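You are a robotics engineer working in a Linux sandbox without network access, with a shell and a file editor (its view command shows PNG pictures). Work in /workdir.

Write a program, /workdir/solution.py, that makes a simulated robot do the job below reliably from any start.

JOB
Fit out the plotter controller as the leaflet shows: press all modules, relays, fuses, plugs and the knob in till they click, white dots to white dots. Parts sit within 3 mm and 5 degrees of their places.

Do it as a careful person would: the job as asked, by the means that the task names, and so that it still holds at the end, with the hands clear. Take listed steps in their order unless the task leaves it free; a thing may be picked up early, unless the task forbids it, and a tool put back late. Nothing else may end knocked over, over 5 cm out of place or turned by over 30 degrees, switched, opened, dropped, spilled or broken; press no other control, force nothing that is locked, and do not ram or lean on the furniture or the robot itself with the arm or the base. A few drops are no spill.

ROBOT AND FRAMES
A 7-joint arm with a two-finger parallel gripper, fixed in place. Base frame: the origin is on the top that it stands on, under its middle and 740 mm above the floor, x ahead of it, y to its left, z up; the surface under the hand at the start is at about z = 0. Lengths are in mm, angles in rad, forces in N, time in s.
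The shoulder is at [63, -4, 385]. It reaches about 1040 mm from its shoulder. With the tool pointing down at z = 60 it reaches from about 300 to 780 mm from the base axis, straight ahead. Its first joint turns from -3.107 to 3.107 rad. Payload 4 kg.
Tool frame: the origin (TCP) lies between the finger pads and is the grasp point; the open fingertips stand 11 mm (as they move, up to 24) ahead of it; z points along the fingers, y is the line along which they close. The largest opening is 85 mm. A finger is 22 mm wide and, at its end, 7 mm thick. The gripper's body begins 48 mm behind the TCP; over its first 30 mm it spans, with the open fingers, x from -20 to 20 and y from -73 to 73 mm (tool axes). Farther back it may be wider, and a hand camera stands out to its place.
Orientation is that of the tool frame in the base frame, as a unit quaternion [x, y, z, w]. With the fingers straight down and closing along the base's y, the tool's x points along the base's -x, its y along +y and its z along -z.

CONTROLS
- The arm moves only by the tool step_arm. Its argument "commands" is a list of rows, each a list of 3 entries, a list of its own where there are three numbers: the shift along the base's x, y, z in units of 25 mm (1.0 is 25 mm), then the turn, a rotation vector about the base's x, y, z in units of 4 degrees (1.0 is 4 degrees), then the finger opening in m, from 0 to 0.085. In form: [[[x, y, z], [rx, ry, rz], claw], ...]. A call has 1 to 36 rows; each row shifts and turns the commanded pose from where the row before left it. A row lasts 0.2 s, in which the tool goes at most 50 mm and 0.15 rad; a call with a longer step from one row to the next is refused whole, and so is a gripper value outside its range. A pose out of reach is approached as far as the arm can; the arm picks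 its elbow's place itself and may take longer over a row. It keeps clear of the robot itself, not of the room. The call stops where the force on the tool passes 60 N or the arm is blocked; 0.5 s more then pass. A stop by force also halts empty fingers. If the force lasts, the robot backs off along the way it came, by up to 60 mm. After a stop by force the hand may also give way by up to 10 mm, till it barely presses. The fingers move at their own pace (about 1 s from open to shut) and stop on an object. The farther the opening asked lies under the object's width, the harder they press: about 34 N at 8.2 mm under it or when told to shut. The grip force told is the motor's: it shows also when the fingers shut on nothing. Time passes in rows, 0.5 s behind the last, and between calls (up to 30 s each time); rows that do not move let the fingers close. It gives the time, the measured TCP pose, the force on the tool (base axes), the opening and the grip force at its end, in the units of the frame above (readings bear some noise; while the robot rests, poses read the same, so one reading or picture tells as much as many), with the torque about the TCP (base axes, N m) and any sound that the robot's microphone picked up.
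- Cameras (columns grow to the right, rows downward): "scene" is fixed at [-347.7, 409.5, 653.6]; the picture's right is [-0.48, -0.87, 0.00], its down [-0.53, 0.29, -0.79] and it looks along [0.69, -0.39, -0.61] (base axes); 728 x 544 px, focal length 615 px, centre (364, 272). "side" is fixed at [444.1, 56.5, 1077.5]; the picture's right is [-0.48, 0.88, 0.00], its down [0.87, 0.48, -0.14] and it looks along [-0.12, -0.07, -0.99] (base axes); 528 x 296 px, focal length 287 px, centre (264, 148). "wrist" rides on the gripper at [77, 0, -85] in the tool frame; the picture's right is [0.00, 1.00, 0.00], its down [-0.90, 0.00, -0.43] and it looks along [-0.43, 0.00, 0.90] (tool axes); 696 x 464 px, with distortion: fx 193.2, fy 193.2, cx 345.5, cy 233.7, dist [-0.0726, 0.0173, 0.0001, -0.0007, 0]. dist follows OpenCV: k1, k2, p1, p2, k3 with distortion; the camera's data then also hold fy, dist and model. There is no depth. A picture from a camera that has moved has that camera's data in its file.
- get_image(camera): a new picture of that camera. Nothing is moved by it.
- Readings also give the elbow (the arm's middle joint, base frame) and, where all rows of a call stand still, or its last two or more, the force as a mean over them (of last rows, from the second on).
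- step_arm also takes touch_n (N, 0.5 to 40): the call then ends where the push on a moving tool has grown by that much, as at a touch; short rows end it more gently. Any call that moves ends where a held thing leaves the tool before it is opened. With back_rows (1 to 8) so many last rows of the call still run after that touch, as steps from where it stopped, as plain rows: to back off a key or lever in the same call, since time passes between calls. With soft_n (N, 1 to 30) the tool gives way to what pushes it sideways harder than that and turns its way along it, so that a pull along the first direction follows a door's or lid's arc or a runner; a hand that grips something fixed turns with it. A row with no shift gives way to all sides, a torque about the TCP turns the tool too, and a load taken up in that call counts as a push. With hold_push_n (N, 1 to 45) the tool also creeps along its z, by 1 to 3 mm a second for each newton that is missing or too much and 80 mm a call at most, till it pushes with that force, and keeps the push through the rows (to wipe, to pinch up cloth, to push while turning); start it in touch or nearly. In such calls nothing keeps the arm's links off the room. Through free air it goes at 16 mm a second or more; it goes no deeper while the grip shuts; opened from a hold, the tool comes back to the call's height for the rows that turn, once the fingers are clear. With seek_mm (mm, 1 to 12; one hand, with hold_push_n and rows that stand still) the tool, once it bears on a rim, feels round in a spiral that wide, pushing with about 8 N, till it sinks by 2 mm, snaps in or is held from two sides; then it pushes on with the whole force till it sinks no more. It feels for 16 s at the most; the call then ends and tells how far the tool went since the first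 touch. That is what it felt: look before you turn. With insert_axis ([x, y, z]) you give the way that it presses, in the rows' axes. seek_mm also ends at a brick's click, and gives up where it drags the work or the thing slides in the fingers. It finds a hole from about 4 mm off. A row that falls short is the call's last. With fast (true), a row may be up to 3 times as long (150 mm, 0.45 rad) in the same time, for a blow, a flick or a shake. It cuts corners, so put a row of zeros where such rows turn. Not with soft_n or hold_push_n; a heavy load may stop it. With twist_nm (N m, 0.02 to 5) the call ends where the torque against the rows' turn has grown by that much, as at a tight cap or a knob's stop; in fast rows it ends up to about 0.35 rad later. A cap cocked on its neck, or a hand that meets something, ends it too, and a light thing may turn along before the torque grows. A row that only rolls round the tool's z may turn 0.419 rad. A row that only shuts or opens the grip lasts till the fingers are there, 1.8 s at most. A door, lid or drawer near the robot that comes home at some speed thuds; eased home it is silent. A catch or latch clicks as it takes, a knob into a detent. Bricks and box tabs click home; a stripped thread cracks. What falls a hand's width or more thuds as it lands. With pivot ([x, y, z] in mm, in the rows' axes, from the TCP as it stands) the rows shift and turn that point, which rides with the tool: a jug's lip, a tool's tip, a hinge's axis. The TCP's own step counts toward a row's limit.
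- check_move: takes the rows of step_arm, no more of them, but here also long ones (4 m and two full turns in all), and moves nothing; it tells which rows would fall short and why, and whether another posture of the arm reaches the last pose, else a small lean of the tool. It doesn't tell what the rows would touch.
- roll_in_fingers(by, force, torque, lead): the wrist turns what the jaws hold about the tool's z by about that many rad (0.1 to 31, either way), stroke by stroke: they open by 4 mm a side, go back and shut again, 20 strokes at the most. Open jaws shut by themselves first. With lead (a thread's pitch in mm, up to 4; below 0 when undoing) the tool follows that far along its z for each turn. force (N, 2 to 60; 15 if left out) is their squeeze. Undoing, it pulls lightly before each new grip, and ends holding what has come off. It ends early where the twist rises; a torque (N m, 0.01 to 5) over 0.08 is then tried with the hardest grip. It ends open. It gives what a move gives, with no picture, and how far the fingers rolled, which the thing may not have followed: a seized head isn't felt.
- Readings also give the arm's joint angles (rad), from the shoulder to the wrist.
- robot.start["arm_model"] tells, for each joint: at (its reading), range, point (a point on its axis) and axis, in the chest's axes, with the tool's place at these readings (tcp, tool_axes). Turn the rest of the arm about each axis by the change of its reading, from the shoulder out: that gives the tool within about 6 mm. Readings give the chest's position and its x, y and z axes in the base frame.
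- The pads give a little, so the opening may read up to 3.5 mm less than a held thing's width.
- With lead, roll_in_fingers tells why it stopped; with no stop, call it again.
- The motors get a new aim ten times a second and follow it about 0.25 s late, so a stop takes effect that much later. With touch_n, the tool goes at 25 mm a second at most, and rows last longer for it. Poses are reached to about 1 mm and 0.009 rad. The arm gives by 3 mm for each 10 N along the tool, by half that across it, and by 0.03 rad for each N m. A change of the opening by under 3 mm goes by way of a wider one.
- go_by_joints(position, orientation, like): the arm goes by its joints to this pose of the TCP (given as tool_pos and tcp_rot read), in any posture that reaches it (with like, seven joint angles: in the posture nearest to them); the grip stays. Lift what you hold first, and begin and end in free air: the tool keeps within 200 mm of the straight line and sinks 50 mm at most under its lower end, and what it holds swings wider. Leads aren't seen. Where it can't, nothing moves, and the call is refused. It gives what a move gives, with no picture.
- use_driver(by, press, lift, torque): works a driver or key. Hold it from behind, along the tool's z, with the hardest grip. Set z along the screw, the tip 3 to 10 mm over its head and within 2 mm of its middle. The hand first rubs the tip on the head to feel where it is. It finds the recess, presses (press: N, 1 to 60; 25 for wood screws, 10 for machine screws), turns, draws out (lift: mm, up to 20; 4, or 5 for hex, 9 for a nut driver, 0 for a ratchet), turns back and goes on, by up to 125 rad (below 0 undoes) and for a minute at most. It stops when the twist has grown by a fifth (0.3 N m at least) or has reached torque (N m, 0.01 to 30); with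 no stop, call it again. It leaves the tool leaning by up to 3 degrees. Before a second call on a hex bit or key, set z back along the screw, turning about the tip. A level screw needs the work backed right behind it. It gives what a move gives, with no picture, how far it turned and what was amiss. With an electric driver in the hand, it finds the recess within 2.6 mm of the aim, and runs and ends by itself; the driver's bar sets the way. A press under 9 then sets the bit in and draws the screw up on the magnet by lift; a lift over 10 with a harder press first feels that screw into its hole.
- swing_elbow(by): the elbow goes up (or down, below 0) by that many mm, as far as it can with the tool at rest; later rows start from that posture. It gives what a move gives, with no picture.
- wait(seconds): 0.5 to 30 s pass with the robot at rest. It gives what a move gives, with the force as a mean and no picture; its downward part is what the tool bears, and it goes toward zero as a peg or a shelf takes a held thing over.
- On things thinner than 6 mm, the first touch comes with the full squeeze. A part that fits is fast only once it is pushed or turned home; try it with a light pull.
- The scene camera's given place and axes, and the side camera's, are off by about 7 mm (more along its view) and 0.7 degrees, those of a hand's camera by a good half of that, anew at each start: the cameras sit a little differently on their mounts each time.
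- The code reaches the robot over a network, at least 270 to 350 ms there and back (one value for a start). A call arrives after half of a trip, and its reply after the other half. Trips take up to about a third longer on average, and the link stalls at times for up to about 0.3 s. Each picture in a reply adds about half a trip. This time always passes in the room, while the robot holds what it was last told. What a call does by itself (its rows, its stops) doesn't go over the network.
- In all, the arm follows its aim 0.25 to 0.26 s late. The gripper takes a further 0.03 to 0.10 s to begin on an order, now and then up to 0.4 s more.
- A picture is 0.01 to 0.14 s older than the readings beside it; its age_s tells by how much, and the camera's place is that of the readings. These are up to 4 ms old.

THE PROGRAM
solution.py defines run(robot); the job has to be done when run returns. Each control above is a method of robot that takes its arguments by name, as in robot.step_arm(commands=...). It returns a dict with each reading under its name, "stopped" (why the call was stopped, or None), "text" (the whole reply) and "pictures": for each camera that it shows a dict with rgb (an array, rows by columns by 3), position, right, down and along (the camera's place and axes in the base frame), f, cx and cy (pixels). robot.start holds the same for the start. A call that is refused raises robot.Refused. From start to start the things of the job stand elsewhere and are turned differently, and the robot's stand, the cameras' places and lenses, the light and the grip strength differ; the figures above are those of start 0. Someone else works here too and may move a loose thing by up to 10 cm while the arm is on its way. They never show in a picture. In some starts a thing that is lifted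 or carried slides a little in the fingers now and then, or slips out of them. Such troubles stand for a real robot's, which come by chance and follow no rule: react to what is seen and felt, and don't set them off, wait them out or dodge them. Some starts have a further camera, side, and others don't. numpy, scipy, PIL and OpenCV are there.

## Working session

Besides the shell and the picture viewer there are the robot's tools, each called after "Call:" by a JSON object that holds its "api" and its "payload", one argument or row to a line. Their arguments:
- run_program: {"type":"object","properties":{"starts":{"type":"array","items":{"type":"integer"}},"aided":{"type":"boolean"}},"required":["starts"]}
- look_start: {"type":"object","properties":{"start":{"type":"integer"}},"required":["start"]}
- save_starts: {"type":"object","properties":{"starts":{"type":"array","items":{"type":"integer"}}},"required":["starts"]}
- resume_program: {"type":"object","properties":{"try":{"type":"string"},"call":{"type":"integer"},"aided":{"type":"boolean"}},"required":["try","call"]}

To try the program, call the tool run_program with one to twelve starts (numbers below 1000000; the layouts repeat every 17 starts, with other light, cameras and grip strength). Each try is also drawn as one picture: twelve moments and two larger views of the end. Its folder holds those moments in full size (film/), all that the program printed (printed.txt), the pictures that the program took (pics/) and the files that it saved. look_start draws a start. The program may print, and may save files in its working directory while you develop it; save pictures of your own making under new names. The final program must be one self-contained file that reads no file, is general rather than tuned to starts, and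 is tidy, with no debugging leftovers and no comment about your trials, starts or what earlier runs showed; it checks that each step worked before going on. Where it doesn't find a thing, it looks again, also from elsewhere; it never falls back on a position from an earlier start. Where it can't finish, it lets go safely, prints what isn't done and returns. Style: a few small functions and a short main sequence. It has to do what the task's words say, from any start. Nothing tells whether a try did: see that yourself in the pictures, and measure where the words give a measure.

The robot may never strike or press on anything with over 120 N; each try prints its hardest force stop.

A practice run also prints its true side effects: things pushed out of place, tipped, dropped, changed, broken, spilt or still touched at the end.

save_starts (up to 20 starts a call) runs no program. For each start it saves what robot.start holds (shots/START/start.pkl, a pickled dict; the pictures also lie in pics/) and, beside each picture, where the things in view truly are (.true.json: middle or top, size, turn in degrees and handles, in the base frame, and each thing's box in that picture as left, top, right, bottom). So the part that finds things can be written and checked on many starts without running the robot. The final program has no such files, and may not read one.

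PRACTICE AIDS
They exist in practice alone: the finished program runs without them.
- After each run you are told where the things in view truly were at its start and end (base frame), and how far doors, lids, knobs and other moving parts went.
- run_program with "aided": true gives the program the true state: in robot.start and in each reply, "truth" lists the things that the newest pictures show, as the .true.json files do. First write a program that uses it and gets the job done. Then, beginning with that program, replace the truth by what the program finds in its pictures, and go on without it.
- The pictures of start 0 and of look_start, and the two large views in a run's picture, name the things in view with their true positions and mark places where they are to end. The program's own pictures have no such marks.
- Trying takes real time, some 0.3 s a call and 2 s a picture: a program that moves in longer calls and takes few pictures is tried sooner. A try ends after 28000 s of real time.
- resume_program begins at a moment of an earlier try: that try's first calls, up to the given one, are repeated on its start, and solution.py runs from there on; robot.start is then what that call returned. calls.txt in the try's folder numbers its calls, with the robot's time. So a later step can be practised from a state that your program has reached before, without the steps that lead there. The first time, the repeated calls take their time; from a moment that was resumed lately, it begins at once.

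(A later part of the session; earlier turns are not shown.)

```bash
cd /workdir && cat src/d_see.py src/e_fit.py src/f_parts.py
```

```text
# ---------------------------------------------------------------- pictures

def tones(rgb):
    """Log brightness, red against green, and yellow against blue."""
    return np.log(np.float32(rgb) + 12) @ np.float32([[1 / 3, 1, 0.5], [1 / 3, -1, 0.5], [1 / 3, 0, -1]])


def sample(image, pixels):
    """The image's values at (..., 2) pixels; zero outside of it."""
    flat = pixels.reshape(-1, 2).astype(np.float32)
    rows = np.resize(flat, (len(flat) // 1024 + 1, 1024, 2))
    values = cv2.remap(image, rows, None, cv2.INTER_LINEAR)
    return values.reshape((-1,) + image.shape[2:])[:len(flat)].reshape(pixels.shape[:-1] + image.shape[2:])


class View:
    """A picture, with the known things that may hide others; for the hand's camera, give the opening and the mount."""

    def __init__(self, picture, opening=None, mount=CAMERA_MOUNT, joints=None):
        axes = np.transpose([picture['right'], picture['down'], picture['along']])
        self.tool = make_pose(Rotation.from_matrix(axes).as_matrix(), picture['position']) @ inverse(CAMERA_MOUNT)
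        self.camera, self.rgb = self.tool @ mount, np.float32(picture['rgb'])
        self.focal = np.array([picture['f'], picture.get('fy', picture['f'])])
        self.centre, self.lens = np.array([picture['cx'], picture['cy']]), np.array(picture.get('dist', np.zeros(5)), float)
        self.free = np.pad(np.ones(self.rgb[4:, 4:, 0].shape, np.uint8), 2)
        self.things, self.joints = [], joints
        if opening is not None:
            solids = hand_model(opening).solids
            self.things.append((Model(solids[:2]), self.tool))
            self.mask(Model(solids[4:]), self.tool)

    def mask(self, model, pose):
        """Leaves out what the model covers."""
        height, width = self.free.shape
        rays = self.rays(grid(np.arange(1.5, height, 4), np.arange(1.5, width, 4))[:, ::-1])
        _, face = model.cast((self.camera - pose)[:3, 3] @ pose[:3, :3], rays @ pose[:3, :3])
        self.free = self.free & cv2.erode(cv2.resize(np.uint8(face < 0).reshape(height // 4, -1), (width, height)), np.ones((5, 5)))

    def rays(self, pixels):
        bent = (np.asarray(pixels, float) - self.centre) / self.focal
        flat = cv2.undistortPointsIter(bent[:, None], np.eye(3), self.lens, None, None, (cv2.TERM_CRITERIA_COUNT, 15, 0))
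        return unit(np.c_[flat[:, 0], np.ones(len(flat))]) @ self.camera[:3, :3].T

    def project(self, points):
        local = (points - self.camera[:3, 3]) @ self.camera[:3, :3]
        x, y = (np.clip(local[..., i] / np.maximum(local[..., 2], 1e-3), -4, 4) for i in (0, 1))
        k1, k2, p1, p2, k3 = self.lens
        square = x * x + y * y
        scale = 1 + square * (k1 + square * (k2 + square * k3)) + 2 * (p1 * y + p2 * x)
        return np.stack([x * scale + p2 * square, y * scale + p1 * square], -1) * self.focal + self.centre

    def shows(self, points):
        return sample(self.free, self.project(points)) > 0


# ---------------------------------------------------------------- finding the large things

def surface(model, spacing, facing=Z):
    """Points on the model as seen from afar, with their tones."""
    across = np.arange(-model.radius, model.radius, spacing)
    slanted = turn(facing, 17)[:3, :3] @ np.c_[np.cross(Y, facing), Y]
    eye = model.middle + 3000 * facing
    rays = unit(model.middle + grid(across, across) @ slanted.T - eye)
    depth, face = model.cast(eye, rays)
    hit = face >= 0
    return eye + depth[hit, None] * rays[hit], tones([COLOURS[model.materials[f // 3]] for f in face[hit]])


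def likeness(points, expected, places, views, step):
    """For each (x, y, yaw), how well the pictures' tones at the points correlate with the expected ones."""
    weights, total, count = np.float32((0.4, 1, 1)), 0, 0
    world = np.float32(apply(flat_pose(places), points))
    for view in views:
        pixels = view.project(world)
        seen = np.float32(sample(view.free, pixels))[..., None]
        blur = max(0.6, 0.3 * step * view.focal[0] / view.camera[2, 3])
        found = sample(cv2.GaussianBlur(tones(view.rgb), (0, 0), blur), pixels)
        number = seen.sum(1, keepdims=True) + 1e-3
        a, b = ((v - (v * seen).sum(1, keepdims=True) / number) * seen * weights for v in (found, expected))
        total, count = total + 2 * (a * b).sum((1, 2)), count + (a * a + b * b).sum((1, 2))
    return total / (count + 0.3 * len(points) * np.var(expected * weights, 0).sum())


def locate(surfaces, places, views, step):
    """The place at which all of the surfaces are seen best, refined on ever finer grids."""
    around = grid((-1, 0, 1), (-1, 0, 1), (-0.5, 0, 0.5))
    for keep in (12, 6, 3, 1, 1, 1, 1, 1):
        scores = np.concatenate([np.maximum([likeness(*each, some, views, step) for each in surfaces], 0).prod(0)
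                                 for some in np.array_split(places, len(places) // 400 + 1)])
        best, step = places[np.argsort(-scores)[:keep]], step * 0.62
        places = (best[:, None] + step * around).reshape(-1, 3)
    return flat_pose(best[0])


def places_in(frame, xs, ys, yaws):
    places = grid(xs, ys, yaws)
    return np.c_[apply(frame, places)[:, :2], places[:, 2] + heading(frame[:3, 0])]


def find_workplace(views):
    """The middle between the two trays, with y away from the robot and toward the leaflet."""
    points, expected = surface(TRAY_SIGHT, 24)
    places = np.concatenate([places_in(turn(Z, yaw), range(-630, 631, 30), range(120, 511, 30), [0]) for yaw in range(0, 360, 6)])
    return locate([(apply(place, points), expected) for place in TRAY_PLACES], places, views, 30)


def find_board(views, near):
    places = places_in(near, range(-160, 161, 20), range(-220, 141, 20), range(0, 360, 12))
    return locate([surface(Model(BOARD.solids + [box('table', 130, 95, (-1, 0))]), 7)], places, views, 20)


def find_leaflet(views, workplace):
    points, expected = surface(LEAFLET, 14)
    places = places_in(workplace, range(-220, 221, 20), range(60, 321, 20), range(-16, 17, 8))
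    return locate([(apply(LEAFLET_LEAN, points), expected)], places, views, 20)


def find_tray(views, near):
    places = places_in(near, range(-120, 121, 20), range(-120, 121, 20), range(-30, 31, 10))
    return locate([surface(TRAY_SIGHT, 8)], places, views, 20)


def find_bin(views, leaflet):
    places = places_in(leaflet, np.arange(-620, -220, 12), np.arange(-420, -180, 16), (-4, 0, 4))
    return locate([surface(BIN_SIGHT, 7, unit(X + Z))], places, views, 12)


def white_balance(views, leaflet):
    """The gains that make the leaflet's paper grey."""
    points = apply(leaflet, surface(LEAFLET, 10)[0])
    white = np.percentile(np.concatenate([sample(view.rgb, view.project(points))[view.shows(points)] for view in views]), 75, 0)
    return np.float32(np.clip(white.mean() / white, 0.85, 1.15))


# ---------------------------------------------------------------- fitting a model to pictures

CONTRAST = np.float32([[0.33, 0.7, 0.35], [0.33, -0.7, 0.35], [0.33, 0, -0.7]])
FREE = np.eye(6)
FLAT = FREE[[0, 1, 5]]


def blurred(image, sigma):
    return cv2.GaussianBlur(np.float32(image), (0, 0), sigma).reshape(image.shape)


def spread(image, known, sigma):
    """The local mean of the image where it is known, carried on into the rest."""
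    both = np.dstack([image * known[..., None], known])
    both = blurred(both, sigma) + 1e-4 * both.mean((0, 1)) + 1e-12
    return both[..., :-1] / both[..., -1:]


def plausible(seen, own):
    """The colour nearest to the seen one that light, shade and glare can make of a material's own."""
    level, own_level = seen.mean(-1, keepdims=True), own.mean(-1, keepdims=True)
    tint, own_tint = seen - level, own - own_level
    strength = (tint * own_tint).sum(-1, keepdims=True) / ((own_tint ** 2).sum(-1, keepdims=True) + 1)
    level = np.clip(level, 0.5 * own_level - 10, 1.5 * own_level + 25)
    expected = level + np.clip(strength, 0.45, 1.5) * own_tint
    return expected + np.clip(seen - expected, -0.04 * level, 0.04 * level)


class Patch:
    """The part of a view about a point, resampled as if the camera were aimed at it."""

    def __init__(self, view, middle, radius, spacing):
        self.eye, self.spacing = view.camera[:3, 3], spacing
        self.distance, self.along = np.linalg.norm(middle - self.eye), unit(middle - self.eye)
        across = unit(np.cross(self.along, (0.8, 0.5, 0.1)))
        self.axes, steps = np.array([across, np.cross(self.along, across)]), np.arange(-radius, radius + 0.01, spacing)
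        points = middle + grid(steps, steps) @ self.axes
        self.rays, self.shape = unit(points - self.eye), (len(steps), len(steps))
        pixels = view.project(points).reshape(self.shape + (2,))
        self.rgb, self.free = sample(view.rgb, pixels), sample(view.free, pixels) > 0
        self.pixel = spacing / np.linalg.norm(np.diff(pixels, axis=0), axis=2).mean()
        self.hidden_from = np.inf
        for model, pose in view.things:
            self.hidden_from = np.minimum(self.hidden_from, self.cast(model, pose)[0].ravel() + 3)

    def cast(self, model, pose):
        depth, face = model.cast((self.eye - pose[:3, 3]) @ pose[:3, :3], self.rays @ pose[:3, :3])
        return depth.reshape(self.shape), np.where(depth < self.hidden_from, face, -1).reshape(self.shape)

    def draw(self, model, pose, blur):
        """The patch, the model drawn over its background in the best-fitting colours, and the model's depth."""
        depth, face = self.cast(model, pose)
        faces = np.unique(face[face >= 0])
        sigma = np.hypot(blur, 0.8 * self.pixel) / self.spacing
        seen, cover = blurred(self.rgb, blur / self.spacing), blurred(face[..., None] == np.r_[-1, faces], sigma)
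        ground = cover[..., :1] * spread(seen, (cover[..., 0] > 0.95) & self.free, sigma + 1.2 / self.spacing)
        own = np.float32([COLOURS[model.materials[f // 3]] for f in faces]).reshape(-1, 3)
        shares = cover[self.free, 1:]
        colours = np.linalg.solve(shares.T @ shares + 0.5 * np.eye(len(faces)), shares.T @ (seen - ground)[self.free] + 0.5 * own)
        drawn = ground + cover[..., 1:] @ np.float32(plausible(colours, own))
        return seen, drawn, spread(np.where(face < 0, 0, depth - self.distance)[..., None], face >= 0, sigma) + self.distance

    def compare(self, model, pose, blur):
        """The misfit, and the normal equations for a step of the pose."""
        seen, drawn, depth = self.draw(model, pose, blur)
        error = (seen - drawn) @ CONTRAST
        square = (error ** 2).sum(2) / 12 ** 2
        slopes = np.stack(np.gradient(drawn @ CONTRAST, self.spacing, axis=(0, 1)), -1)
        used = self.free & ((slopes ** 2).sum((2, 3)) > 9)
        rays, depth = self.rays[used.ravel()], depth[used]
        pull = slopes[used] @ self.axes
        pull = (pull - (pull @ rays[..., None]) * self.along) * (self.distance / depth)[..., None]
        lever = np.radians(self.eye + depth * rays - pose[:3, 3])
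        weight = (1 + square[used]) ** -0.5
        rows = (np.dstack([pull, np.cross(lever[:, None], pull)]) * weight[:, None, None]).reshape(-1, 6)
        return np.log1p(square[self.free]).sum() * self.spacing ** 2, rows.T @ rows, -rows.T @ (error[used] * weight[:, None]).ravel()


def refine(model, pose, patches, freedom, blurs):
    """The pose that fits the patches best, moved only along the rows of freedom, and its misfit."""
    drift = np.zeros(6)
    for blur in blurs:
        misfit, matrix, vector = (sum(terms) for terms in zip(*(patch.compare(model, pose, blur) for patch in patches)))
        matrix = freedom @ matrix @ freedom.T
        step = np.linalg.solve(matrix + (1e-4 * np.trace(matrix) + 1) * np.eye(len(freedom)), freedom @ vector) @ freedom
        drift = 1.4 * step / max(1, np.abs(step / (1, 1, 1, 5, 5, 5)).max()) + 0.6 * drift * (drift @ vector > 0)
        pose = nudged(pose, drift)
    return pose, misfit


# ---------------------------------------------------------------- the board's marks

def sight_marks(view, board, reach):
    """The marks that are found within reach of where they are expected, and their pixels."""
    step = 0.15 + reach / 40
    wide, narrow = (step * np.arange(-count, count + 1) for count in (int((reach + 3.4) / step), int(3.4 / step)))
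    matches = []
    for *mark, radius in MARKS:
        pixels = view.project(apply(board, mark + grid(wide, wide, [0]))).reshape(len(wide), -1, 2)
        spot = blurred(np.hypot(narrow, narrow[:, None]) < radius, 0.5 / step)
        match = cv2.matchTemplate(sample(view.rgb, pixels)[..., 0], spot, cv2.TM_CCOEFF_NORMED)
        matches.append(np.maximum(match, 0) * view.shows(apply(board, [mark])))
    shifts = grid(*[row(len(matches[0]), step)] * 2, [0])
    together = shifts[sum(cv2.dilate(match, np.ones((5, 5))) ** 4 for match in matches).argmax()]
    matches = np.reshape(matches, (len(MARKS), -1)) * (np.linalg.norm(shifts - together, axis=1) < 3.5)
    good = matches.max(1) > 0.72
    return MARKS[good, :3], view.project(apply(board, (MARKS[:, :3] + shifts[matches.argmax(1)])[good]))


def fit_marks(views, board, mount, calibrate=False):
    """The board's pose and, to calibrate, the camera's true mount, with the marks that bear them out."""
    def changed(step):
        return nudged(board, step[:3] @ FLAT), nudged(mount, step[3:]) if calibrate else mount

    def errors(step):
        pose, camera = changed(step)
        for view in views:
            view.camera = view.tool @ camera
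        found = [view.project(apply(pose, marks)) - pixels for view, (marks, pixels) in zip(views, sights)]
        return np.r_[np.concatenate(found).ravel(), 0.01 * step]

    for reach in (15, 8, 3, 1.5):
        sights = [sight_marks(view, board, reach) for view in views]
        step = least_squares(errors, np.zeros(9 if calibrate else 3), loss='cauchy', f_scale=reach / 5).x
        agree = np.hypot(*errors(step)[:-len(step)].reshape(-1, 2).T) < 1
        board, mount = changed(step)
    return board, mount, np.concatenate([marks for marks, _ in sights])[agree]


# ---------------------------------------------------------------- finding the parts

CELL = 2
HUES = dict(green=0.3, orange=0.4, purple=0.12, yellow=0.45, red=0.35, blue=0.45)  # with the least chroma that counts


@dataclass(eq=False)
class Part:
    """A part as seen: how well it matches, and by how much it beats its other poses."""
    kind: Kind
    pose: np.ndarray
    match: float = 1.0
    lead: float = 9.0

    @property
    def sure(self):
        return self.match > 0.56 and self.lead > 3

    @property
    def middle(self):
        return apply(self.pose, [self.kind.model.middle])[0]


def dark_blobs(level):
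    """How clearly each cell lies in a dark patch that is neither thin nor long."""
    bars = np.ones((4, 4)), np.ones((1, 29)), np.ones((29, 1)), np.eye(21), np.eye(21)[::-1]
    thin, *long = (cv2.morphologyEx(level, cv2.MORPH_CLOSE, np.uint8(bar)) for bar in bars)
    return np.clip((np.min(long, 0) - thin - 0.15) / 0.7, 0, 1)


def round_caps(level):
    """How clearly each cell lies in a bright disc like the knob's cap, which is all that shows of it from above."""
    offsets = grid(row(11, CELL), row(11, CELL)).reshape(11, 11, 1, 2) @ (1, 1j)
    rim = np.abs(np.abs(offsets) - 7) < 1
    down, right = np.gradient(level, axis=(0, 1))
    slope = (down + 1j * right) / np.hypot(np.hypot(down, right), 0.02)
    roundness = ndimage.convolve(slope ** 3, rim / rim.sum() * np.exp(-3j * np.angle(offsets))).real
    return cv2.dilate(np.float32(np.clip((roundness - 0.55) / 0.2, 0, 1)), np.ones((8, 8)))


def colour_votes(rgb, seen):
    """For top views in cells: how clearly each cell shows each of the hues, and lastly a black part."""
    level, chroma = np.split(tones(rgb), [1], -1)
    along = chroma @ unit(tones([COLOURS[hue] for hue in HUES])[:, 1:]).T
    hues = np.clip((along - np.float32(list(HUES.values()))) / 0.25, 0, 1) * (along == along.max(-1, keepdims=True))
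    level = np.where(seen, level[..., 0], level.max())
    black = np.maximum(dark_blobs(level), round_caps(level)) * (1 - hues.max(-1))
    return np.concatenate([hues, black[..., None]], -1)


def differs(rgb, earlier, points):
    """Whether the colours at the points are unlike all that an earlier view showed thereabouts."""
    low, high = (sample(bound(tones(earlier.rgb), np.ones((3, 3))), earlier.project(points)) for bound in (cv2.erode, cv2.dilate))
    return np.abs(tones(rgb) - np.clip(tones(rgb), low, high)).sum(-1) > 0.25


def spots(views, frame, spans, before=()):
    """(strength, colour, point) where the views agree on a patch of colour; with earlier views, only on new ones."""
    axes = [np.arange(*span, step) for span, step in zip(spans, (CELL, CELL, 8))]
    points = np.float32(apply(frame, grid(*axes))).reshape(*map(len, axes), 3)
    votes, weights = 0, 0.03
    for view, earlier in itertools.zip_longest(views, before):
        rgb, seen = sample(view.rgb, view.project(points)), view.shows(points)
        weight = (seen * (250 / np.linalg.norm(points - view.camera[:3, 3], axis=-1)) ** 4)[..., None]
        new = differs(rgb, earlier, points)[..., None] if earlier else True
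        votes, weights = votes + weight * colour_votes(rgb, seen) * new, weights + weight
    votes = ndimage.gaussian_filter(votes / weights, (3.3, 3.3, 0, 0))
    peaks = np.argwhere((votes == ndimage.maximum_filter(votes, (17, 17, 9, 1))) & (votes > 0.025))
    return sorted(((votes[x, y, z, hue], [*HUES, 'black'][hue], np.float64(points[x, y, z])) for x, y, z, hue in peaks),
                  key=lambda spot: -spot[0])


def strangeness(rgb, colours):
    """For each pixel and each colour, how badly the pixel goes with a surface of that colour."""
    seen = rgb[..., None, :]
    return np.log1p((((seen - plausible(seen, np.float32(colours))) @ CONTRAST) ** 2).sum(-1) / 8 ** 2)


def edges(image, weak):
    """The direction of the edge at each pixel, as its doubled angle's cosine and sine, faded where it is weak."""
    down, right = np.gradient(blurred(image, 0.6), axis=(0, 1))
    doubled = np.stack([(down ** 2 - right ** 2).sum(2), 2 * (down * right).sum(2)])
    return doubled / (np.hypot(*doubled) + weak ** 2)


def resting(model, spin, spot):
    """The model, turned by spin, with its middle over the spot and its lowest point level with it."""
    solids = model.boxes(spin)
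    lowest = heights(solids.poses, solids.halves)[0].min()
    return shift(spot - np.r_[apply(spin, [model.middle])[0, :2], lowest]) @ spin


def ways_to_lie(model, rests, places, step):
    return [resting(model, turn(Z, yaw) @ turn(X, roll) @ turn(Y, pitch), place)
            for place, (roll, pitch), yaw in itertools.product(places, rests, range(0, 360, step))]


def angle_between(kind, pose, other):
    return min(np.linalg.norm(step_between(pose, other @ turn(Z, spin))[3:]) for spin in kind.spins)


def guesses(kind, views, spot, floor):
    """Rough poses near the spot, for each way to lie, going by the part's colours and edges."""
    model, offsets = kind.model, grid(range(-13, 14), range(-13, 14), (0, TRAY_TOP / 2, TRAY_TOP))
    patches, spectra = [Patch(view, spot, model.radius + 16, (model.radius + 16) / 24) for view in views], []
    for patch in patches:
        patch.hidden_from = np.inf
        rim = np.r_[patch.rgb[[0, -1], ::5], patch.rgb[::5, [0, -1]].swapaxes(0, 1)].reshape(-1, 3)
        votes = np.sort(strangeness(patch.rgb, rim))[..., 4:5] - strangeness(patch.rgb, [COLOURS[m] for m in model.materials])
        spectra.append(np.fft.rfft2(np.r_[np.moveaxis(votes, 2, 0).clip(-1, 2), 3 * edges(patch.rgb @ CONTRAST, 4)] * patch.free))
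    found = []
    for pose in ways_to_lie(model, kind.rests, [np.r_[spot[:2], floor]], 15):
        scores = 0
        for patch, spectrum in zip(patches, spectra):
            masks = patch.cast(model, pose)[1][..., None] // 3 == np.arange(len(model.materials))
            own = np.fft.rfft2(np.r_[np.moveaxis(masks, 2, 0), edges(masks, 0.3)])
            sums = np.fft.fftshift(np.fft.irfft2((spectrum * own.conj()).sum(0), patch.shape))
            scores = scores + sample(np.float32(sums), offsets @ patch.axes[::-1].T / patch.spacing + 24)
        found.append((scores.max(), shift(offsets[scores.argmax()]) @ pose))
    poses = []
    for _, pose in sorted(found, key=lambda entry: -entry[0]):
        wanted = len(poses) < 13 or pose[2, 2] > 0.9 and sum(other[2, 2] > 0.9 for other in poses) < 2
        if wanted and all(angle_between(kind, pose, other) > 50 for other in poses):
            poses.append(pose)
    return poses


def match_of(model, pose, patches):
    """How much of the detail about the model's place it explains: about 1 at best, 0 or less if it is not there."""
    explained, detail = 0, 1
    for patch in patches:
        seen, drawn, _ = patch.draw(model, pose, 0.7)
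        near = (blurred(patch.cast(model, pose)[1] >= 0, 2 / patch.spacing) > 0.1) & patch.free
        bare = spread(seen, ~near & patch.free, 5 / patch.spacing)
        without, left = (np.log1p((((seen - image) @ CONTRAST) ** 2).sum(2) / 12 ** 2)[near].sum() for image in (bare, drawn))
        explained, detail = explained + without - left, detail + without + 0.1 * near.sum()
    return explained / detail


def outline_match(model, pose, patches):
    """The share of the model's outline along which the patches have an edge."""
    outlines = [edges(patch.cast(model, pose)[1][..., None] >= 0, 0.1) * patch.free for patch in patches]
    shared = sum((outline * edges(patch.rgb @ CONTRAST, 3 * patch.spacing)).sum() for outline, patch in zip(outlines, patches))
    return shared / (1 + sum(np.hypot(*outline).sum() for outline in outlines))


def merit(model, pose, misfit, patches):
    return 30 * match_of(model, pose, patches) - misfit / len(patches) / model.radius


def settled(kind, pose, patches, floor):
    """The pose fitted finely, and its merit; it is flat on the floor or a tray unless leaning fits clearly better."""
    model, blurs = kind.model, (1, 1, 0.7, 0.7, 0.5, 0.5)
    up = max(((turn(X, roll) @ turn(Y, pitch))[2, :3] for roll, pitch in kind.rests), key=lambda way: way @ pose[2, :3])
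    spin = make_pose(Rotation.align_vectors([Z], [pose[:3, :3] @ up])[0].as_matrix() @ pose[:3, :3], np.zeros(3))
    middle = apply(pose, [model.middle])[0]
    fits = [refine(model, resting(model, spin, np.r_[middle[:2], floor + rise]), patches, FLAT, blurs) for rise in (0, TRAY_TOP)]
    fits.append(refine(model, pose, patches, FREE, blurs * 2))
    merits = np.array([merit(model, *fit, patches) for fit in fits]) - (0, 0, 4)
    return fits[merits.argmax()][0], merits.max()


def recognise(kind, views, spot, floor=0.0):
    """The part of this kind that best explains the views near the spot."""
    model, poses = kind.model, guesses(kind, views, spot, floor)
    patches = [Patch(view, spot, model.radius + 14, 0.9) for view in views]
    poses = [refine(model, pose, patches, FREE[[0, 1, 2, 5]], (1.5, 1.5, 1))[0] for pose in poses]
    for keep in (7, 4):
        fits = [refine(model, pose, patches, FREE, (1.5, 1.2, 1, 1, 0.8)) for pose in poses]
        poses = [pose for pose, _ in sorted(fits, key=lambda fit: -merit(model, *fit, patches))[:keep]]
    patches = [Patch(view, apply(poses[0], [model.middle])[0], model.radius + 6, 0.5) for view in views]
    fits = sorted((settled(kind, pose, patches, floor) for pose in poses), key=lambda fit: -fit[1])
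    fits += [settled(kind, fits[0][0] @ turn(Z, spin), patches, floor) for spin in (0, 180)]
    (pose, best), *others = sorted(fits, key=lambda fit: -fit[1])
    rival = max((fit[1] for fit in others if angle_between(kind, pose, fit[0]) > 40), default=-np.inf)
    return Part(kind, pose, min(match_of(model, pose, patches), 1.5 * outline_match(model, pose, patches)), best - rival)
```

```bash
cd /workdir && cat src/g_bench.py src/h_grasp.py
```

```text
# ---------------------------------------------------------------- the bench and what is on it

class Bench:
    """What is known about the workplace, and the ways to look at it. Its frame starts at the bin and at the leaflet."""

    def __init__(self, arm):
        self.arm, self.loose, self.fitted, self.trays = arm, [], [], []
        self.furniture, self.board, self.frame = [], None, None
        self.board_views, self.last_seen, self.unseen = [], None, None

    def things(self, without=None):
        """The models and poses of what lies on the table."""
        things = [(part.kind.model, part.pose) for part in self.loose + self.fitted if part is not without]
        return things + list(zip(TRAYS, self.trays)) + ([] if self.board is None else [(BOARD, self.board)])

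    def obstacles(self, without=None, margin=1.0):
        boxes = STAND.boxes() + TABLE.boxes()
        for model, pose in self.furniture:
            boxes += model.hull(pose, 4 * min(margin, 1)) if model is LEAFLET else model.boxes(pose, min(margin, 1) * (4 - 3 * Z))
        for model, pose in self.things(without):
            boxes += model.boxes(pose, 0 if model is BOARD else margin * (1 - np.abs(pose[2, :3])))
        return boxes

    def look(self, without=None):
        view = self.arm.look()
        view.things += self.things(without)
        view.mask(STAND, np.eye(4))
        return view

    def look_at(self, target, distance, slant, earlier=()):
        """A view of the target from about that far and that slant, and from another side than the earlier views."""
        arm, solid = self.arm, self.obstacles()
        obstacles = solid + self.unseen
        yaw, tilt, bearing, zenith, stretch = grid(range(0, 360, 20), (-35, -20, 0, 20), (-90, -40, 0, 40, 90, 180),
                                                   (10, 25, 40, 55), (1, 1.25, 1.6, 2.1, 3)).T
        toward = (turn(Z, yaw + bearing) @ turn(Y, -zenith))[:, :3, 2]
        axes = (turn(Z, yaw) @ turn(Y, tilt) @ POINTING_DOWN)[:, :3, :3]
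        eyes = target + distance * stretch[:, None] * toward
        poses = make_pose(axes, eyes - axes @ arm.mount[:3, 3])
        right, down, along = np.einsum('ni,nij->jn', -toward, axes @ arm.mount[:3, :3])
        costs = 4 * np.log(stretch) + np.abs(zenith - slant) / 25 + np.abs(bearing) / 200
        for view in earlier:
            costs += 4 * np.exp(-(np.linalg.norm(toward - unit(view.camera[:3, 3] - target), axis=1) * 45 / slant) ** 2)
        rows = np.flatnonzero((np.abs(right) < 0.7 * along) & (down > -0.75 * along) & (down < 0.02 * along))
        for some in np.array_split(rows[np.argsort(costs[rows])], 25):
            some = some[((obstacles + TRUNK).gaps(arm.hand(), poses[some], 15) >= 15) & solid.leave_sight(target, eyes[some])]
            strains, postures = arm.kinematics.postures(poses[some, None], obstacles, arm.joints)
            total = costs[some] + strains + 0.5 * np.abs(postures - arm.joints).max(1)
            for best in np.argsort(total)[:min(2, np.isfinite(total).sum())]:
                with contextlib.suppress(NoWay):
                    arm.travel(poses[some[best]], postures[best], obstacles)
                    return self.look()
        raise NoWay('no place to look from')

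    def look_over(self, targets, distance, slant, vary=False):
        """Views of those targets that can be seen; with vary, each from another side."""
        views = []
        for target in targets:
            with contextlib.suppress(NoWay):
                views.append(self.look_at(target, distance, slant, views if vary else ()))
        if not views:
            raise NoWay('no place to look from')
        return views

    def place_furniture(self, views, workplace):
        leaflet = find_leaflet(views, workplace)
        corner = find_bin(views, leaflet)
        self.frame = leaflet @ shift(apply(inverse(leaflet), [corner[:3, 3]])[0] * X)
        self.furniture = [(LEAFLET, leaflet @ LEAFLET_LEAN), (LEAFLET_STAND, leaflet), (BIN, corner),
                          (WALLS, make_pose(leaflet[:3, :3], corner[:3, 3]))]
        self.trays = [find_tray(views, near) for near in workplace @ TRAY_PLACES]

    def explore(self):
        """Finds the furniture, the trays and the board, and calibrates the hand's camera on the board's marks."""
        arm, self.unseen = self.arm, TABLE.boxes(shift(290 * Z))
        first = self.look()
        arm.glide(make_pose(arm.aim[:3, :3], SHOULDER + 380 * unit((arm.pose[:3, 3] - SHOULDER) * (1, 1, 0))), pace=30)
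        scene = View(arm.robot.get_image(camera='scene')['pictures']['scene'])
        scene.mask(Model(STAND.solids[:3]), np.eye(4))
        workplace = find_workplace([scene, first, self.look()])
        self.furniture = [(WALLS, workplace @ shift((-450, -180, 0)))]
        views = self.look_over(apply(workplace, [-280 * X, 280 * X, 0 * X]), 450, 10)
        workplace = find_workplace([scene] + views)
        self.board = find_board(views, workplace)
        self.place_furniture(views, workplace)
        self.unseen = TABLE.boxes(shift(30 * Z))
        self.board_views = self.look_over(apply(self.board, BOARD_SIGHTS), 140, 30, vary=True)
        board, mount, marks = fit_marks(self.board_views, self.board, arm.mount, calibrate=True)
        if len(marks) < 30:
            raise Setback('the board was not found')
        self.board, arm.mount, gains = board, mount, white_balance(views, self.furniture[0][1])
        for view in views + self.board_views:
            view.camera, view.rgb = view.tool @ mount, view.rgb * gains
        arm.gains = arm.gains * gains
        self.place_furniture(views, workplace)

    def check_board(self, view):
        """Makes sure of the board's pose, looking further if this view does not bear it out; tells whether it did."""
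        board, _, marks = fit_marks([view], self.board, self.arm.mount)
        if len(marks) >= 5 and np.abs(apply(board, marks) - apply(self.board, marks)).max() < 1.2:
            return True
        views = self.look_over(apply(self.board, BOARD_SIGHTS[::2]), 170, 20, vary=True)
        board, _, marks = fit_marks(views, self.board, self.arm.mount)
        if len(marks) < 14:
            board, _, marks = fit_marks(views, find_board(views, self.board), self.arm.mount)
        if len(marks) < 14:
            raise Setback('the board was not found')
        move, self.board = board @ inverse(self.board), board
        for part in self.fitted:
            part.pose = move @ part.pose
        for view in self.board_views:
            view.tool, view.camera = move @ view.tool, move @ view.camera
        return False

    def missing(self, colour):
        known = [part.kind for part in self.loose + self.fitted]
        return [kind for kind in LEAFLET_ORDER if kind.colour == colour and known.count(kind) < len(kind.places)]

    def next_part(self, kind):
        """A loose part of this kind: the one that was just put down, or else the one that has waited longest."""
        parts = [part for part in self.loose if part.kind is kind]
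        if not parts:
            raise Setback(f'no {kind.name} was found')
        self.loose.sort(key=lambda part: part is not parts[-1])
        return parts[-1]

    def lose(self, part):
        """Forgets where the part lies, as it is about to be touched."""
        self.loose.remove(part)
        self.last_seen = part.middle

    def is_taken(self, spot, colour):
        """Whether a known part accounts for that colour at the spot."""
        return any(part.kind.model.hull(part.pose).distances(spot)[0] < (9 if colour in (part.kind.colour, 'black') else -2)
                   for part in self.loose + self.fitted)

    def off_board(self, views):
        """The views without the board and the furniture."""
        views = [copy.copy(view) for view in views]
        for view, (model, pose) in itertools.product(views, self.furniture + [(BOARD, self.board)]):
            view.mask(model, pose)
        for view, part in itertools.product(views, self.fitted):
            view.mask(part.kind.model, part.pose)
        return views

    def inspect(self, spot, colour):
        """The part that best explains a spot of that colour, looked at closely and, while in doubt, from more sides."""
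        beyond = BOARD_BASE.hull(self.board).distances(spot * (1, 1, 0) + 10 * Z)[0]
        floors = [0] * int(beyond > -8) + [PCB, PCB + 15] * int(beyond < 0)
        views = self.look_over([spot] * 3, 100, 35, vary=True)
        if beyond > 0:
            closer = spots(self.off_board(views), shift(spot * (1, 1, 0)), ((-60, 61), (-60, 61), (4, 21)))
            spot = min((point for _, hue, point in closer if hue == colour and np.linalg.norm(point - spot) < 28),
                       key=lambda point: np.linalg.norm(point - spot), default=spot)
        kinds = [kind for kind in LEAFLET_ORDER if kind.colour == colour]
        part, floor = max(((recognise(kind, views, spot, floor), floor) for kind in kinds for floor in floors),
                          key=lambda pair: pair[0].match)
        with contextlib.suppress(NoWay):
            while len(views) < 5 and part.match > 0.3 and not part.sure:
                views.append(self.look_at(part.middle, 100, 45, views))
                part = recognise(part.kind, views, part.middle, floor)
        return part

    def note(self, part):
        """Adds the part to the loose ones, if it is one that is missing and there is room for it where it seems to be."""
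        gap = self.obstacles(margin=0).gaps(part.kind.model.boxes(), part.pose[None], 1)[0]
        if part.kind in self.missing(part.kind.colour) and not self.is_taken(part.middle, None) and (
                part.match > 0.68 or part.match > 0.38 and gap > -2.5):
            self.loose.insert(0, part)

    def follow_up(self, found, colours):
        """Inspects the spots until no part of these colours is missing; doubtful finds count last."""
        for colour in colours:
            doubtful = []
            for spot in [spot for _, hue, spot in found if hue == colour and not self.is_taken(spot, colour)][:8]:
                if self.missing(colour) and not self.is_taken(spot, colour):
                    with contextlib.suppress(NoWay):
                        part = self.inspect(spot, colour)
                        (self.note if part.sure else doubtful.append)(part)
            for part in sorted(doubtful, key=lambda part: -part.match):
                self.note(part)

    def search_table(self, colours):
        views = self.look_over(apply(self.frame, SURVEY + np.random.uniform(-50, 50, 3) * (1, 1, 0)), 250, 15)
        for number, model in enumerate(TRAYS):
            tray = find_tray(views, self.trays[number])
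            nearest = sorted(views, key=lambda view: np.linalg.norm((view.camera - tray)[:3, 3]))[:4]
            self.trays[number] = refine(model, tray, [Patch(view, tray[:3, 3], 220, 2) for view in nearest], FLAT, (2,) * 6)[0]
        self.follow_up(spots(self.off_board(views), self.frame, ((0, 1070), (-570, 170), (4, 21))), colours)

    def search_near(self, colour, point):
        frame = shift(point * (1, 1, 0))
        views = self.look_over(apply(frame, [60 * X, 60 * Y, -40 * (X + Y)]), 220, 15)
        self.follow_up(spots(self.off_board(views), frame, ((-170, 171), (-170, 171), (4, 21))), [colour])

    def search_board(self, colour):
        """Looks for a part that fell onto the board, from the places where it was seen empty."""
        views, before = [], []
        self.check_board(self.look_at(self.board[:3, 3], 170, 20))
        for earlier in self.board_views:
            with contextlib.suppress(NoWay):
                self.arm.travel(earlier.tool, earlier.joints, self.obstacles() + self.unseen)
                views, before = views + [self.look()], before + [earlier]
        for view, part in itertools.product(views, self.fitted):
            view.mask(part.kind.model, part.pose)
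        if views:
            self.follow_up(spots(views, self.board, ((-140, 141), (-105, 106), (12, 45)), before), [colour])

    def search(self, kind):
        """Looks for a part that is not accounted for: where one was last seen, on the board, then everywhere."""
        self.arm.set_fingers(85)
        if self.last_seen is not None:
            self.search_near(kind.colour, self.last_seen)
        if kind in self.missing(kind.colour):
            self.search_board(kind.colour)
        if kind in self.missing(kind.colour):
            self.search_table([kind.colour])

    def seats(self, kind):
        """The poses in which a part of this kind may still be fitted."""
        poses = [self.board @ shift((*place, PCB + kind.seat)) for place in kind.places]
        return [pose @ turn(Z, spin) for pose in poses for spin in kind.spins
                if all(np.linalg.norm((part.pose - pose)[:3, 3]) > 8 for part in self.fitted)]


# ---------------------------------------------------------------- choosing a grasp

SWEEP = 7.0
STEEPEST = 76


@dataclass
class Grasp:
    """The tool's pose in the part's frame, and the part's width between the pads."""
    hold: np.ndarray
    width: float


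@dataclass
class Nudge:
    """Poses of the shut hand with its tip on the part or behind it, and the shift that slides it along its floor."""
    starts: np.ndarray
    stroke: np.ndarray
    floor: float
    outcome: Part


def lean_of(rise):
    """By how much the tool leans from pointing straight down, for the upward part of its z."""
    return np.degrees(np.arccos(np.clip(-rise, -1, 1)))


@functools.cache
def holds(kind):
    """All ways to hold a part, by its first solid, further handles or its ends: tool poses, widths, pad areas, costs."""
    found, body = [], kind.model.solids[0]
    handles = [(spans, axis) for _, spans, _ in (body, *kind.more_handles) for axis in (0, 1)]
    handles += [(np.r_[body[1][:2], [(0, kind.model.high[2])]], 2)] * ((0, 0) in kind.rests)
    half_turn, pitch, side, depth = grid((0, 180), np.arange(-180, 180, 7.5), range(-12, 13, 2), np.arange(-14, 9, 0.7)).T
    for spans, axis in handles:
        middle, size, across = spans.mean(1), np.ptp(spans, axis=1), turn((Z, 0 * Y, X)[axis], 90)
        tips = shift(middle) @ across @ turn(Z, half_turn) @ turn(Y, 180 + pitch) @ shift(np.c_[side, 0 * side, depth])
        face = apply(inverse(tips), middle + size * np.insert(grid(row(12, 1 / 12), row(12, 1 / 12)), axis, 0, 1))
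        area = (np.clip(11.5 - np.abs(face[..., 0]), 0, 1) * np.clip(0.5 - face[..., 2], 0, 1)).mean(1) * size.prod() / size[axis]
        poses, good = tips @ shift(-tip_reach(size[axis]) * Z), area > 20
        proud = [solid for solid in kind.model.solids if np.abs(solid[1][axis] - middle[axis]).max() > size[axis] / 2 + 0.6]
        if proud:
            good[good] = Model(proud).boxes().gaps(Model(hand_model(size[axis]).solids[:2]).boxes(), poses[good], 1) >= 1
        costs = 12 / np.sqrt(area + 1) + np.abs(side) / 20 + (axis == 2)
        found.append([each[good] for each in (poses, np.full(len(area), size[axis]), area, costs)])
    return [np.concatenate(each) for each in zip(*found)]


def backed_off(poses, share=1.0):
    """The poses that the hand comes in from: above, or back along the fingers where the robot's plate overhangs."""
    covered = STAND.boxes().distances(poses[..., :3, 3] * (1, 1, 0) + 80 * Z).min(-1) < 35
    return shift(share * np.where(covered[..., None], -60 * poses[..., :3, 2], 45 * Z)) @ poses


def access(arm, poses, hand, obstacles):
    """For each pose, the cost of coming in to it (inf if it cannot be done) and the posture to start from."""
    costs, postures = np.full(len(poses), np.inf), np.zeros((len(poses), 7))
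    span, gaps = np.linalg.norm(wrist_of(poses), axis=1), np.full(len(poses), 4.0)
    rows = np.flatnonzero((lean_of(poses[:, 2, 2]) < STEEPEST) & (span > 250) & (span < UPPER_ARM + FOREARM))
    for share in (0, 0.27, 1):
        gaps[rows] = np.minimum(gaps[rows], obstacles.gaps(hand, backed_off(poses[rows], share), 4))
        rows = rows[gaps[rows] > 0.8]
    paths = np.stack([backed_off(poses[rows]), poses[rows]], 1)
    strains, postures[rows] = arm.kinematics.postures(paths, obstacles, arm.joints)
    costs[rows] = 0.4 * strains + 0.5 / gaps[rows] + lean_of(poses[rows, 2, 2]) / 50
    return costs, postures


def choose_grasp(arm, part, goals, obstacles, firm=False):
    """The best Grasp, if there is one, to carry the part to one of the goals; a firm one will do for pressing it in."""
    poses, widths, areas, costs = holds(part.kind)
    ends = part.pose @ turn(Z, part.kind.spins), np.reshape(goals, (-1, 4, 4))
    first, last = (lean_of(choices[:, 2, :3] @ poses[:, :3, 2].T).min(0, initial=180) for choices in ends)
    usable = (first < STEEPEST) & ((last < 32) & (areas > 35) if firm else last < STEEPEST)
    bounds = np.where(usable, costs + (first + last) / 50 + 0.6, np.inf)
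    best, least = None, np.inf
    for some, width in itertools.product(np.array_split(np.argsort(bounds), 60 * np.arange(1, 30) ** 2), np.unique(widths)):
        rows = some[(widths[some] == width) & (bounds[some] < least)]
        totals = costs[rows]
        for choices in ends:
            if len(rows):
                extra, _ = access(arm, (choices @ poses[rows, None]).reshape(-1, 4, 4), hand_model(width, SWEEP).boxes(), obstacles)
                totals = totals + extra.reshape(len(rows), -1).min(1)
                rows, totals = rows[totals < least], totals[totals < least]
        if len(rows):
            best, least = Grasp(poses[rows[totals.argmin()]], width), totals.min()
    return best


def openness(points, obstacles):
    """How easily the hand gets at things that lie at these points, which are all on one level."""
    near, tall = (obstacles.above(level).distances(points).min(1) for level in (points[0, 2] + 1, 50))
    strain = np.abs(np.hypot(*(points - SHOULDER)[:, :2].T) - 480)
    return np.minimum(near, 60) + np.minimum(tall, 200) / 5 - strain / 6 - 2 * np.maximum(strain - 260, 0)


def free_spots(bench, obstacles):
    """Two open places on the table or a tray, where the hand can lean any way."""
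    areas = [apply(bench.frame, grid(range(60, 1000, 15), range(-460, 0, 15), [0]))]
    areas += [apply(tray, grid(range(-85, 86, 15), range(-90, 91, 15), [TRAY_TOP])) for tray in bench.trays]
    points = np.concatenate(areas)
    scores = np.concatenate([openness(area, obstacles) for area in areas]) - np.linalg.norm(points - bench.arm.pose[:3, 3], axis=1) / 40
    best = points[scores.argmax()]
    return [best, points[(scores - 100 * (np.linalg.norm(points - best, axis=1) < 150)).argmax()]]


def lay_bys(bench, kind, obstacles):
    """Lists of poses to put a part down in for a new grasp, from the most useful to the least."""
    model, places = kind.model, free_spots(bench, obstacles)
    sides = [rest for rest in kind.rests if 80 < abs(sum(rest)) < 100]
    if (0, 0) in kind.rests:
        yield ways_to_lie(model, [(0, 0)], places, 30)
        lean, lying = 52.5, np.array(ways_to_lie(model, sides, places, 30))
    else:
        # A fuse cannot stand. Lying on top of a fitted driver, it can be taken from the side with the whole of the pads.
        tops = [apply(part.pose, [(0, 2.5, 21.8)])[0] for part in bench.fitted if part.kind is DRIVER] or places
        lean, lying = 67.5, np.array(ways_to_lie(model, sides, tops, 15)) @ shift(-2.7 * Z)
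    tools = (shift(apply(lying, [model.spans[0].mean(1)])[:, 0] + 5 * Z) @ turn(Z, heading(lying[:, :3, 2]))
             @ turn(Y, lean) @ POINTING_DOWN @ shift(-22 * Z))
    yield lying[np.isfinite(access(bench.arm, tools, hand_model(np.ptp(model.spans[0, 0]), SWEEP).boxes(), obstacles)[0])]
    yield ways_to_lie(model, sides, places, 30)
    yield ways_to_lie(model, [(180, 0)], places, 30)


def ways_out(part, foot, obstacles):
    """Shifts by which the part can slide along its floor, those that lead furthest into the open first."""
    shifts = np.arange(0, 151, 3)[:, None, None] * turn(Z, np.arange(0, 360, 5))[:, :3, 0]
    good = obstacles.distances(foot - Z + shifts + 6 * unit(shifts)).min(2) < 0
    for level in (foot[2] + 1, foot[2] + 12):
        gaps = obstacles.above(level).gaps(part.kind.model.boxes(part.pose), shift(shifts.reshape(-1, 3)), 1.5)
        good &= gaps.reshape(good.shape) > gaps[0] - 0.3
    shifts = shifts[2:][np.logical_and.accumulate(good[2:])]
    if len(shifts):
        shifts = shifts[np.argsort(-openness(foot + shifts, obstacles) + np.random.uniform(0, 3, len(shifts)))]
    return shifts[np.sort(np.unique(shifts // 20, return_index=True, axis=0)[1])]


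def nudges(arm, part, obstacles):
    """The Nudges that the arm can make. Mostly, a flat part is first tried from above and a tall one from behind."""
    model, hand, pads = part.kind.model, hand_model(0).boxes(), Model(hand_model(0).solids[:2]).hull()
    solids, lifts = model.boxes(part.pose), shift(np.arange(1.5, 48, 2)[:, None] * Z)
    low, high = heights(solids.poses, solids.halves)
    foot = np.r_[part.middle[:2], min((0, TRAY_TOP, PCB), key=lambda level: abs(low.min() - level))]
    yaw, pitch, roll = grid(range(0, 360, 10), range(-60, 61, 10), range(-60, 61, 10)).T
    spins = turn(Z, yaw) @ turn(Y, pitch) @ turn(X, roll) @ POINTING_DOWN
    tools = shift(foot) @ spins @ shift(np.sign(spins[:, 2, :3].round(3)) * (11, 7, tip_reach(0)))
    costs, _ = access(arm, shift((high.max() - foot[2]) * Z) @ tools, hand, obstacles)
    tools = tools[np.argsort(costs)[:min(80, np.isfinite(costs).sum())]]
    backs = np.roll([model.radius / 4, model.radius + 10], (high.max() - foot[2] > 11) + (np.random.random() < 0.2))
    for back in (*backs, -model.radius / 3):
        for way in ways_out(part, foot, obstacles):
            starts = lifts[:, None] @ shift(-back * unit(way)) @ tools
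            clear = solids.gaps(pads, starts.reshape(-1, 4, 4), 1).reshape(starts.shape[:2]) > 0
            starts, stroke = starts[clear.argmax(0), np.arange(len(tools))], way + back / 4 * unit(way)
            for moved in shift(np.linspace(0, stroke, 2 + int(np.linalg.norm(stroke) / 20))):
                starts = starts[np.isfinite(access(arm, moved @ starts, hand, obstacles)[0])]
            if len(starts):
                yield Nudge(starts, stroke, foot[2], Part(part.kind, shift(way) @ part.pose))


def choose_nudge(arm, part, obstacles):
    """A Nudge after which the part can be grasped, or else the one that leads furthest into the open."""
    others = []
    for nudge in nudges(arm, part, obstacles):
        if choose_grasp(arm, nudge.outcome, [nudge.outcome.pose], obstacles):
            return nudge
        others.append(nudge)
    if not others:
        raise NoWay(f'no way to get at the {part.kind.name}')
    ends = np.array([(*nudge.outcome.middle[:2], nudge.floor) for nudge in others])
    return others[np.argmax(openness(ends, obstacles) + np.linspace(10, 0, len(others)))]
```

```bash
cd /workdir && cat src/i_job.py; cat build.py mk.sh mt.sh
```

```text
# ---------------------------------------------------------------- handling the parts

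class Fitter:
    """Picks parts up, puts them down, slides them and presses them in."""

    def __init__(self, bench):
        self.bench, self.arm = bench, bench.arm
        self.grasp, self.taken_from = None, None
        self.start_afresh()

    def start_afresh(self):
        self.setbacks, self.margins = 0, itertools.cycle((1, 0.3, 0.1))

    def hover(self, tools, hand, obstacles):
        """Takes the hand above the handiest of these poses, and returns its index."""
        costs, postures = access(self.arm, tools, hand.boxes(), obstacles)
        for best in np.argsort(costs)[:min(4, np.isfinite(costs).sum())]:
            with contextlib.suppress(NoWay):
                self.arm.travel(backed_off(tools[best]), postures[best], self.bench.obstacles() + self.bench.unseen)
                return best
        raise NoWay('the place is out of reach')

    def hover_part(self, poses, without=None):
        """The same for poses of the part in its grasp; returns the chosen one."""
        tools = np.reshape(poses, (-1, 4, 4)) @ self.grasp.hold
        return poses[self.hover(tools, hand_model(self.grasp.width, SWEEP), self.bench.obstacles(without))]

    def confirm(self, part, pose):
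        """Checks from close by, unless it is hidden, that the part still lies there, and returns its pose put right."""
        model, view = part.kind.model, self.bench.look()
        if not self.bench.obstacles().above(50).leave_sight(part.middle, view.camera[None, :3, 3])[0]:
            return pose
        patches = [Patch(view, part.middle, model.radius + 8, 0.5)]
        found, _ = refine(model, pose, patches, FLAT[:2], (1.5, 1, 1, 0.7, 0.7, 0.5))
        before, after = (match_of(model, each, patches) for each in (pose, found))
        correction = (found - pose)[:3, 3] * np.clip(4 * (after - before), 0.3, 1)
        if after + outline_match(model, found, patches) < 0.7 - 0.15 * self.setbacks or np.linalg.norm(correction) > 3:
            raise Setback(f'the {part.kind.name} is no longer where it was')
        return shift(correction) @ pose

    def pick_up(self, part, grasp):
        arm, model, self.grasp = self.arm, part.kind.model, grasp
        arm.set_fingers(grasp.width + SWEEP + 0.5)
        pose = self.hover_part(part.pose @ turn(Z, part.kind.spins), part)
        self.bench.lose(part)
        arm.glide(backed_off(pose @ grasp.hold, 0.55), touch_n=6)
        pose = self.taken_from = self.confirm(part, pose)
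        arm.settle(pose @ grasp.hold, touch_n=6)
        if np.linalg.norm(step_between(arm.pose, pose @ grasp.hold)[:3]) > 2:
            raise Setback('the fingers met something')
        arm.set_fingers(0)
        miss = apply(inverse(arm.pose) @ pose, [model.middle]) - apply(inverse(grasp.hold), [model.middle])
        if arm.opening < 2.5:
            raise Setback(f'the fingers missed the {part.kind.name}')
        square = part.sure and -3.5 < arm.opening - grasp.width < 2.2
        arm.held = Part(part.kind, shift(miss[0] * (1, 0, 1)) @ inverse(grasp.hold), float(square))
        arm.glide(shift(6 * Z) @ arm.aim, rest=3)
        if arm.force[2] < -2:
            arm.glide(shift(-6 * Z) @ arm.aim)
            arm.held = None
            raise Setback('the fingers caught something else')
        arm.glide(backed_off(shift(-6 * Z) @ arm.aim))

    def let_go(self):
        """Opens the fingers if they are shut, and lifts them if they are low."""
        arm = self.arm
        arm.held = None
        if arm.asked == 0 and arm.opening > 1:
            arm.set_fingers(arm.opening + SWEEP - 0.5)
        if arm.pose[2, 3] < 130:
            arm.glide(above := backed_off(arm.aim))
            if arm.stopped:
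                arm.glide(above)

    def put_down(self, goals):
        arm, part = self.arm, self.arm.held
        pose = self.hover_part(goals)
        arm.settle(shift(8 * Z) @ pose @ inverse(part.pose), touch_n=6)
        arm.glide(shift(-14 * Z) @ arm.aim, pace=0.8, touch_n=2.5)
        miss = step_between(pose, arm.pose @ part.pose)[:3]
        self.bench.last_seen = pose[:3, 3]
        if part.sure and abs(miss[2]) < 2.5:
            self.bench.loose.append(Part(part.kind, shift(miss * (1, 1, 0)) @ pose))
        self.let_go()

    def slide(self, part):
        """Slides the part toward open space with a fingertip."""
        obstacles = self.bench.obstacles(part, next(self.margins))
        arm, nudge = self.arm, choose_nudge(self.arm, part, obstacles)
        arm.set_fingers(0)
        start = nudge.starts[self.hover(nudge.starts, hand_model(0), obstacles)]
        self.bench.lose(part)
        arm.settle(shift(6 * Z) @ start, pace=3, touch_n=4)
        arm.glide(shift(-13 * Z) @ arm.aim, pace=0.8, touch_n=2)
        pads = hand_model(0).boxes(start)
        on_top = heights(pads.poses, pads.halves)[0].min() > nudge.floor + 2.5
        arm.glide(shift((-1 if on_top else 2) * Z) @ arm.aim)
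        arm.glide(shift(nudge.stroke) @ arm.aim, pace=2.5, touch_n=8)
        self.bench.last_seen = (part.middle + nudge.outcome.middle) / 2
        self.let_go()

    def push_home(self, part, seat):
        """Pushes the held part down into its seat, and feels for the socket if it does not click."""
        arm, stroke, clicks = self.arm, part.kind.socket.high[2] - part.kind.seat + 3, self.arm.clicks
        arm.settle(shift(stroke * Z) @ seat @ inverse(part.pose), touch_n=8)
        arm.glide(shift(-(stroke + 9) * Z) @ arm.aim, pace=1.0, touch_n=20)
        if arm.clicks == clicks:
            arm.glide(shift(4 * Z) @ arm.aim)
            arm.send([np.zeros(6)] * 20, hold_push_n=22, seek_mm=4, insert_axis=[0, 0, -1])
            arm.aim = arm.pose
        if arm.clicks == clicks and arm.stopped:
            arm.glide(shift(-9 * Z) @ arm.aim, pace=1.0, touch_n=14)

    def press_in(self):
        arm, bench, part = self.arm, self.bench, self.arm.held
        if not part.sure:
            raise Setback(f'the {part.kind.name} sits askew in the fingers')
        seat = self.hover_part(bench.seats(part.kind))
        if not bench.check_board(bench.look()):
            seat = self.hover_part(bench.seats(part.kind))
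        clicks = arm.clicks
        with contextlib.suppress(Setback):
            self.push_home(part, seat)
        if arm.clicks == clicks:
            raise Setback(f'the {part.kind.name} ' + ('did not click' if arm.held else 'slipped out over its socket'))
        bench.fitted.append(Part(part.kind, seat))
        self.start_afresh()
        self.let_go()

    def put_aside(self):
        """Puts the held part down wherever that can be done; it will be looked at anew."""
        arm, bench = self.arm, self.bench
        arm.held.match = 0
        arm.glide(backed_off(arm.aim))
        for goals in [*lay_bys(bench, arm.held.kind, bench.obstacles()), [self.taken_from]]:
            with contextlib.suppress(NoWay):
                return self.put_down(goals)
        arm.glide(shift(-arm.pose[2, 3] * Z) @ arm.aim, touch_n=3)
        self.let_go()

    def recover(self):
        """After a setback: gets the hand empty and clear."""
        for _ in range(4):
            self.bench.last_seen = self.arm.pose[:3, 3]
            with contextlib.suppress(Setback):
                return self.put_aside() if self.arm.held else self.let_go()

    def advance(self, part):
        """Fits the part or, if no grasp allows that, moves it to where it is easier to take."""
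        bench, obstacles = self.bench, self.bench.obstacles(part, 1 + self.setbacks % 3)
        if part.sure and (grasp := choose_grasp(self.arm, part, bench.seats(part.kind), obstacles, firm=True)):
            self.pick_up(part, grasp)
            return self.press_in()
        for poses in lay_bys(bench, part.kind, obstacles):
            goals = [pose for pose in poses if np.linalg.norm(step_between(part.pose, pose)) > 40]
            if grasp := choose_grasp(self.arm, part, goals, obstacles):
                self.pick_up(part, grasp)
                return self.put_down(goals)
        self.slide(part)

    def fit_all(self, kind):
        """Fills the sockets of this kind, as far as it can."""
        bench = self.bench
        self.start_afresh()
        for _ in range(10 + 6 * len(kind.places)):
            if not bench.seats(kind) or self.setbacks > 6:
                return
            try:
                if kind in bench.missing(kind.colour):
                    bench.search(kind)
                self.advance(bench.next_part(kind))
            except Setback as setback:
                print(setback)
                self.setbacks += 1
                self.recover()


def survey(bench):
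    """Finds the workplace and the parts; tells whether it could."""
    for _ in range(3):
        try:
            bench.explore()
            bench.search_table([*HUES, 'black'])
            return True
        except Setback as setback:
            print(setback)
    return False


def run(robot):
    bench = Bench(Arm(robot))
    if survey(bench):
        fitter = Fitter(bench)
        for kind in LEAFLET_ORDER:
            fitter.fit_all(kind)
    bench.arm.glide(shift(60 * Z) @ bench.arm.aim)
    for kind in LEAFLET_ORDER:
        if lacking := len(kind.places) - sum(part.kind is kind for part in bench.fitted):
            print(f'Not fitted: {lacking} x {kind.name}')
import glob,sys
def source(extra=()):
    return ''.join(open(f).read() for f in sorted(glob.glob('/workdir/src/*.py'))+list(extra))
if __name__=='__main__':
    open('/workdir/lib.py','w').write(source())
    open('/workdir/solution.py','w').write(source(sys.argv[1:]).rstrip()+'\n')
python3 build.py dev/hooks.py dev/trace.py
# usage: sh mt.sh START...   (mock test, two at a time)
export OMP_NUM_THREADS=1 OPENBLAS_NUM_THREADS=1; sh mk.sh
echo "$@" | xargs -n1 -P2 sh -c 'timeout 560 python3 mock.py $0 2>&1 | tail -7; echo "start $0 fitted $(grep -c "^++" tmp/mock$0/log.txt)"; grep "^!!" tmp/mock$0/log.txt | uniq -c | head -12'
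```

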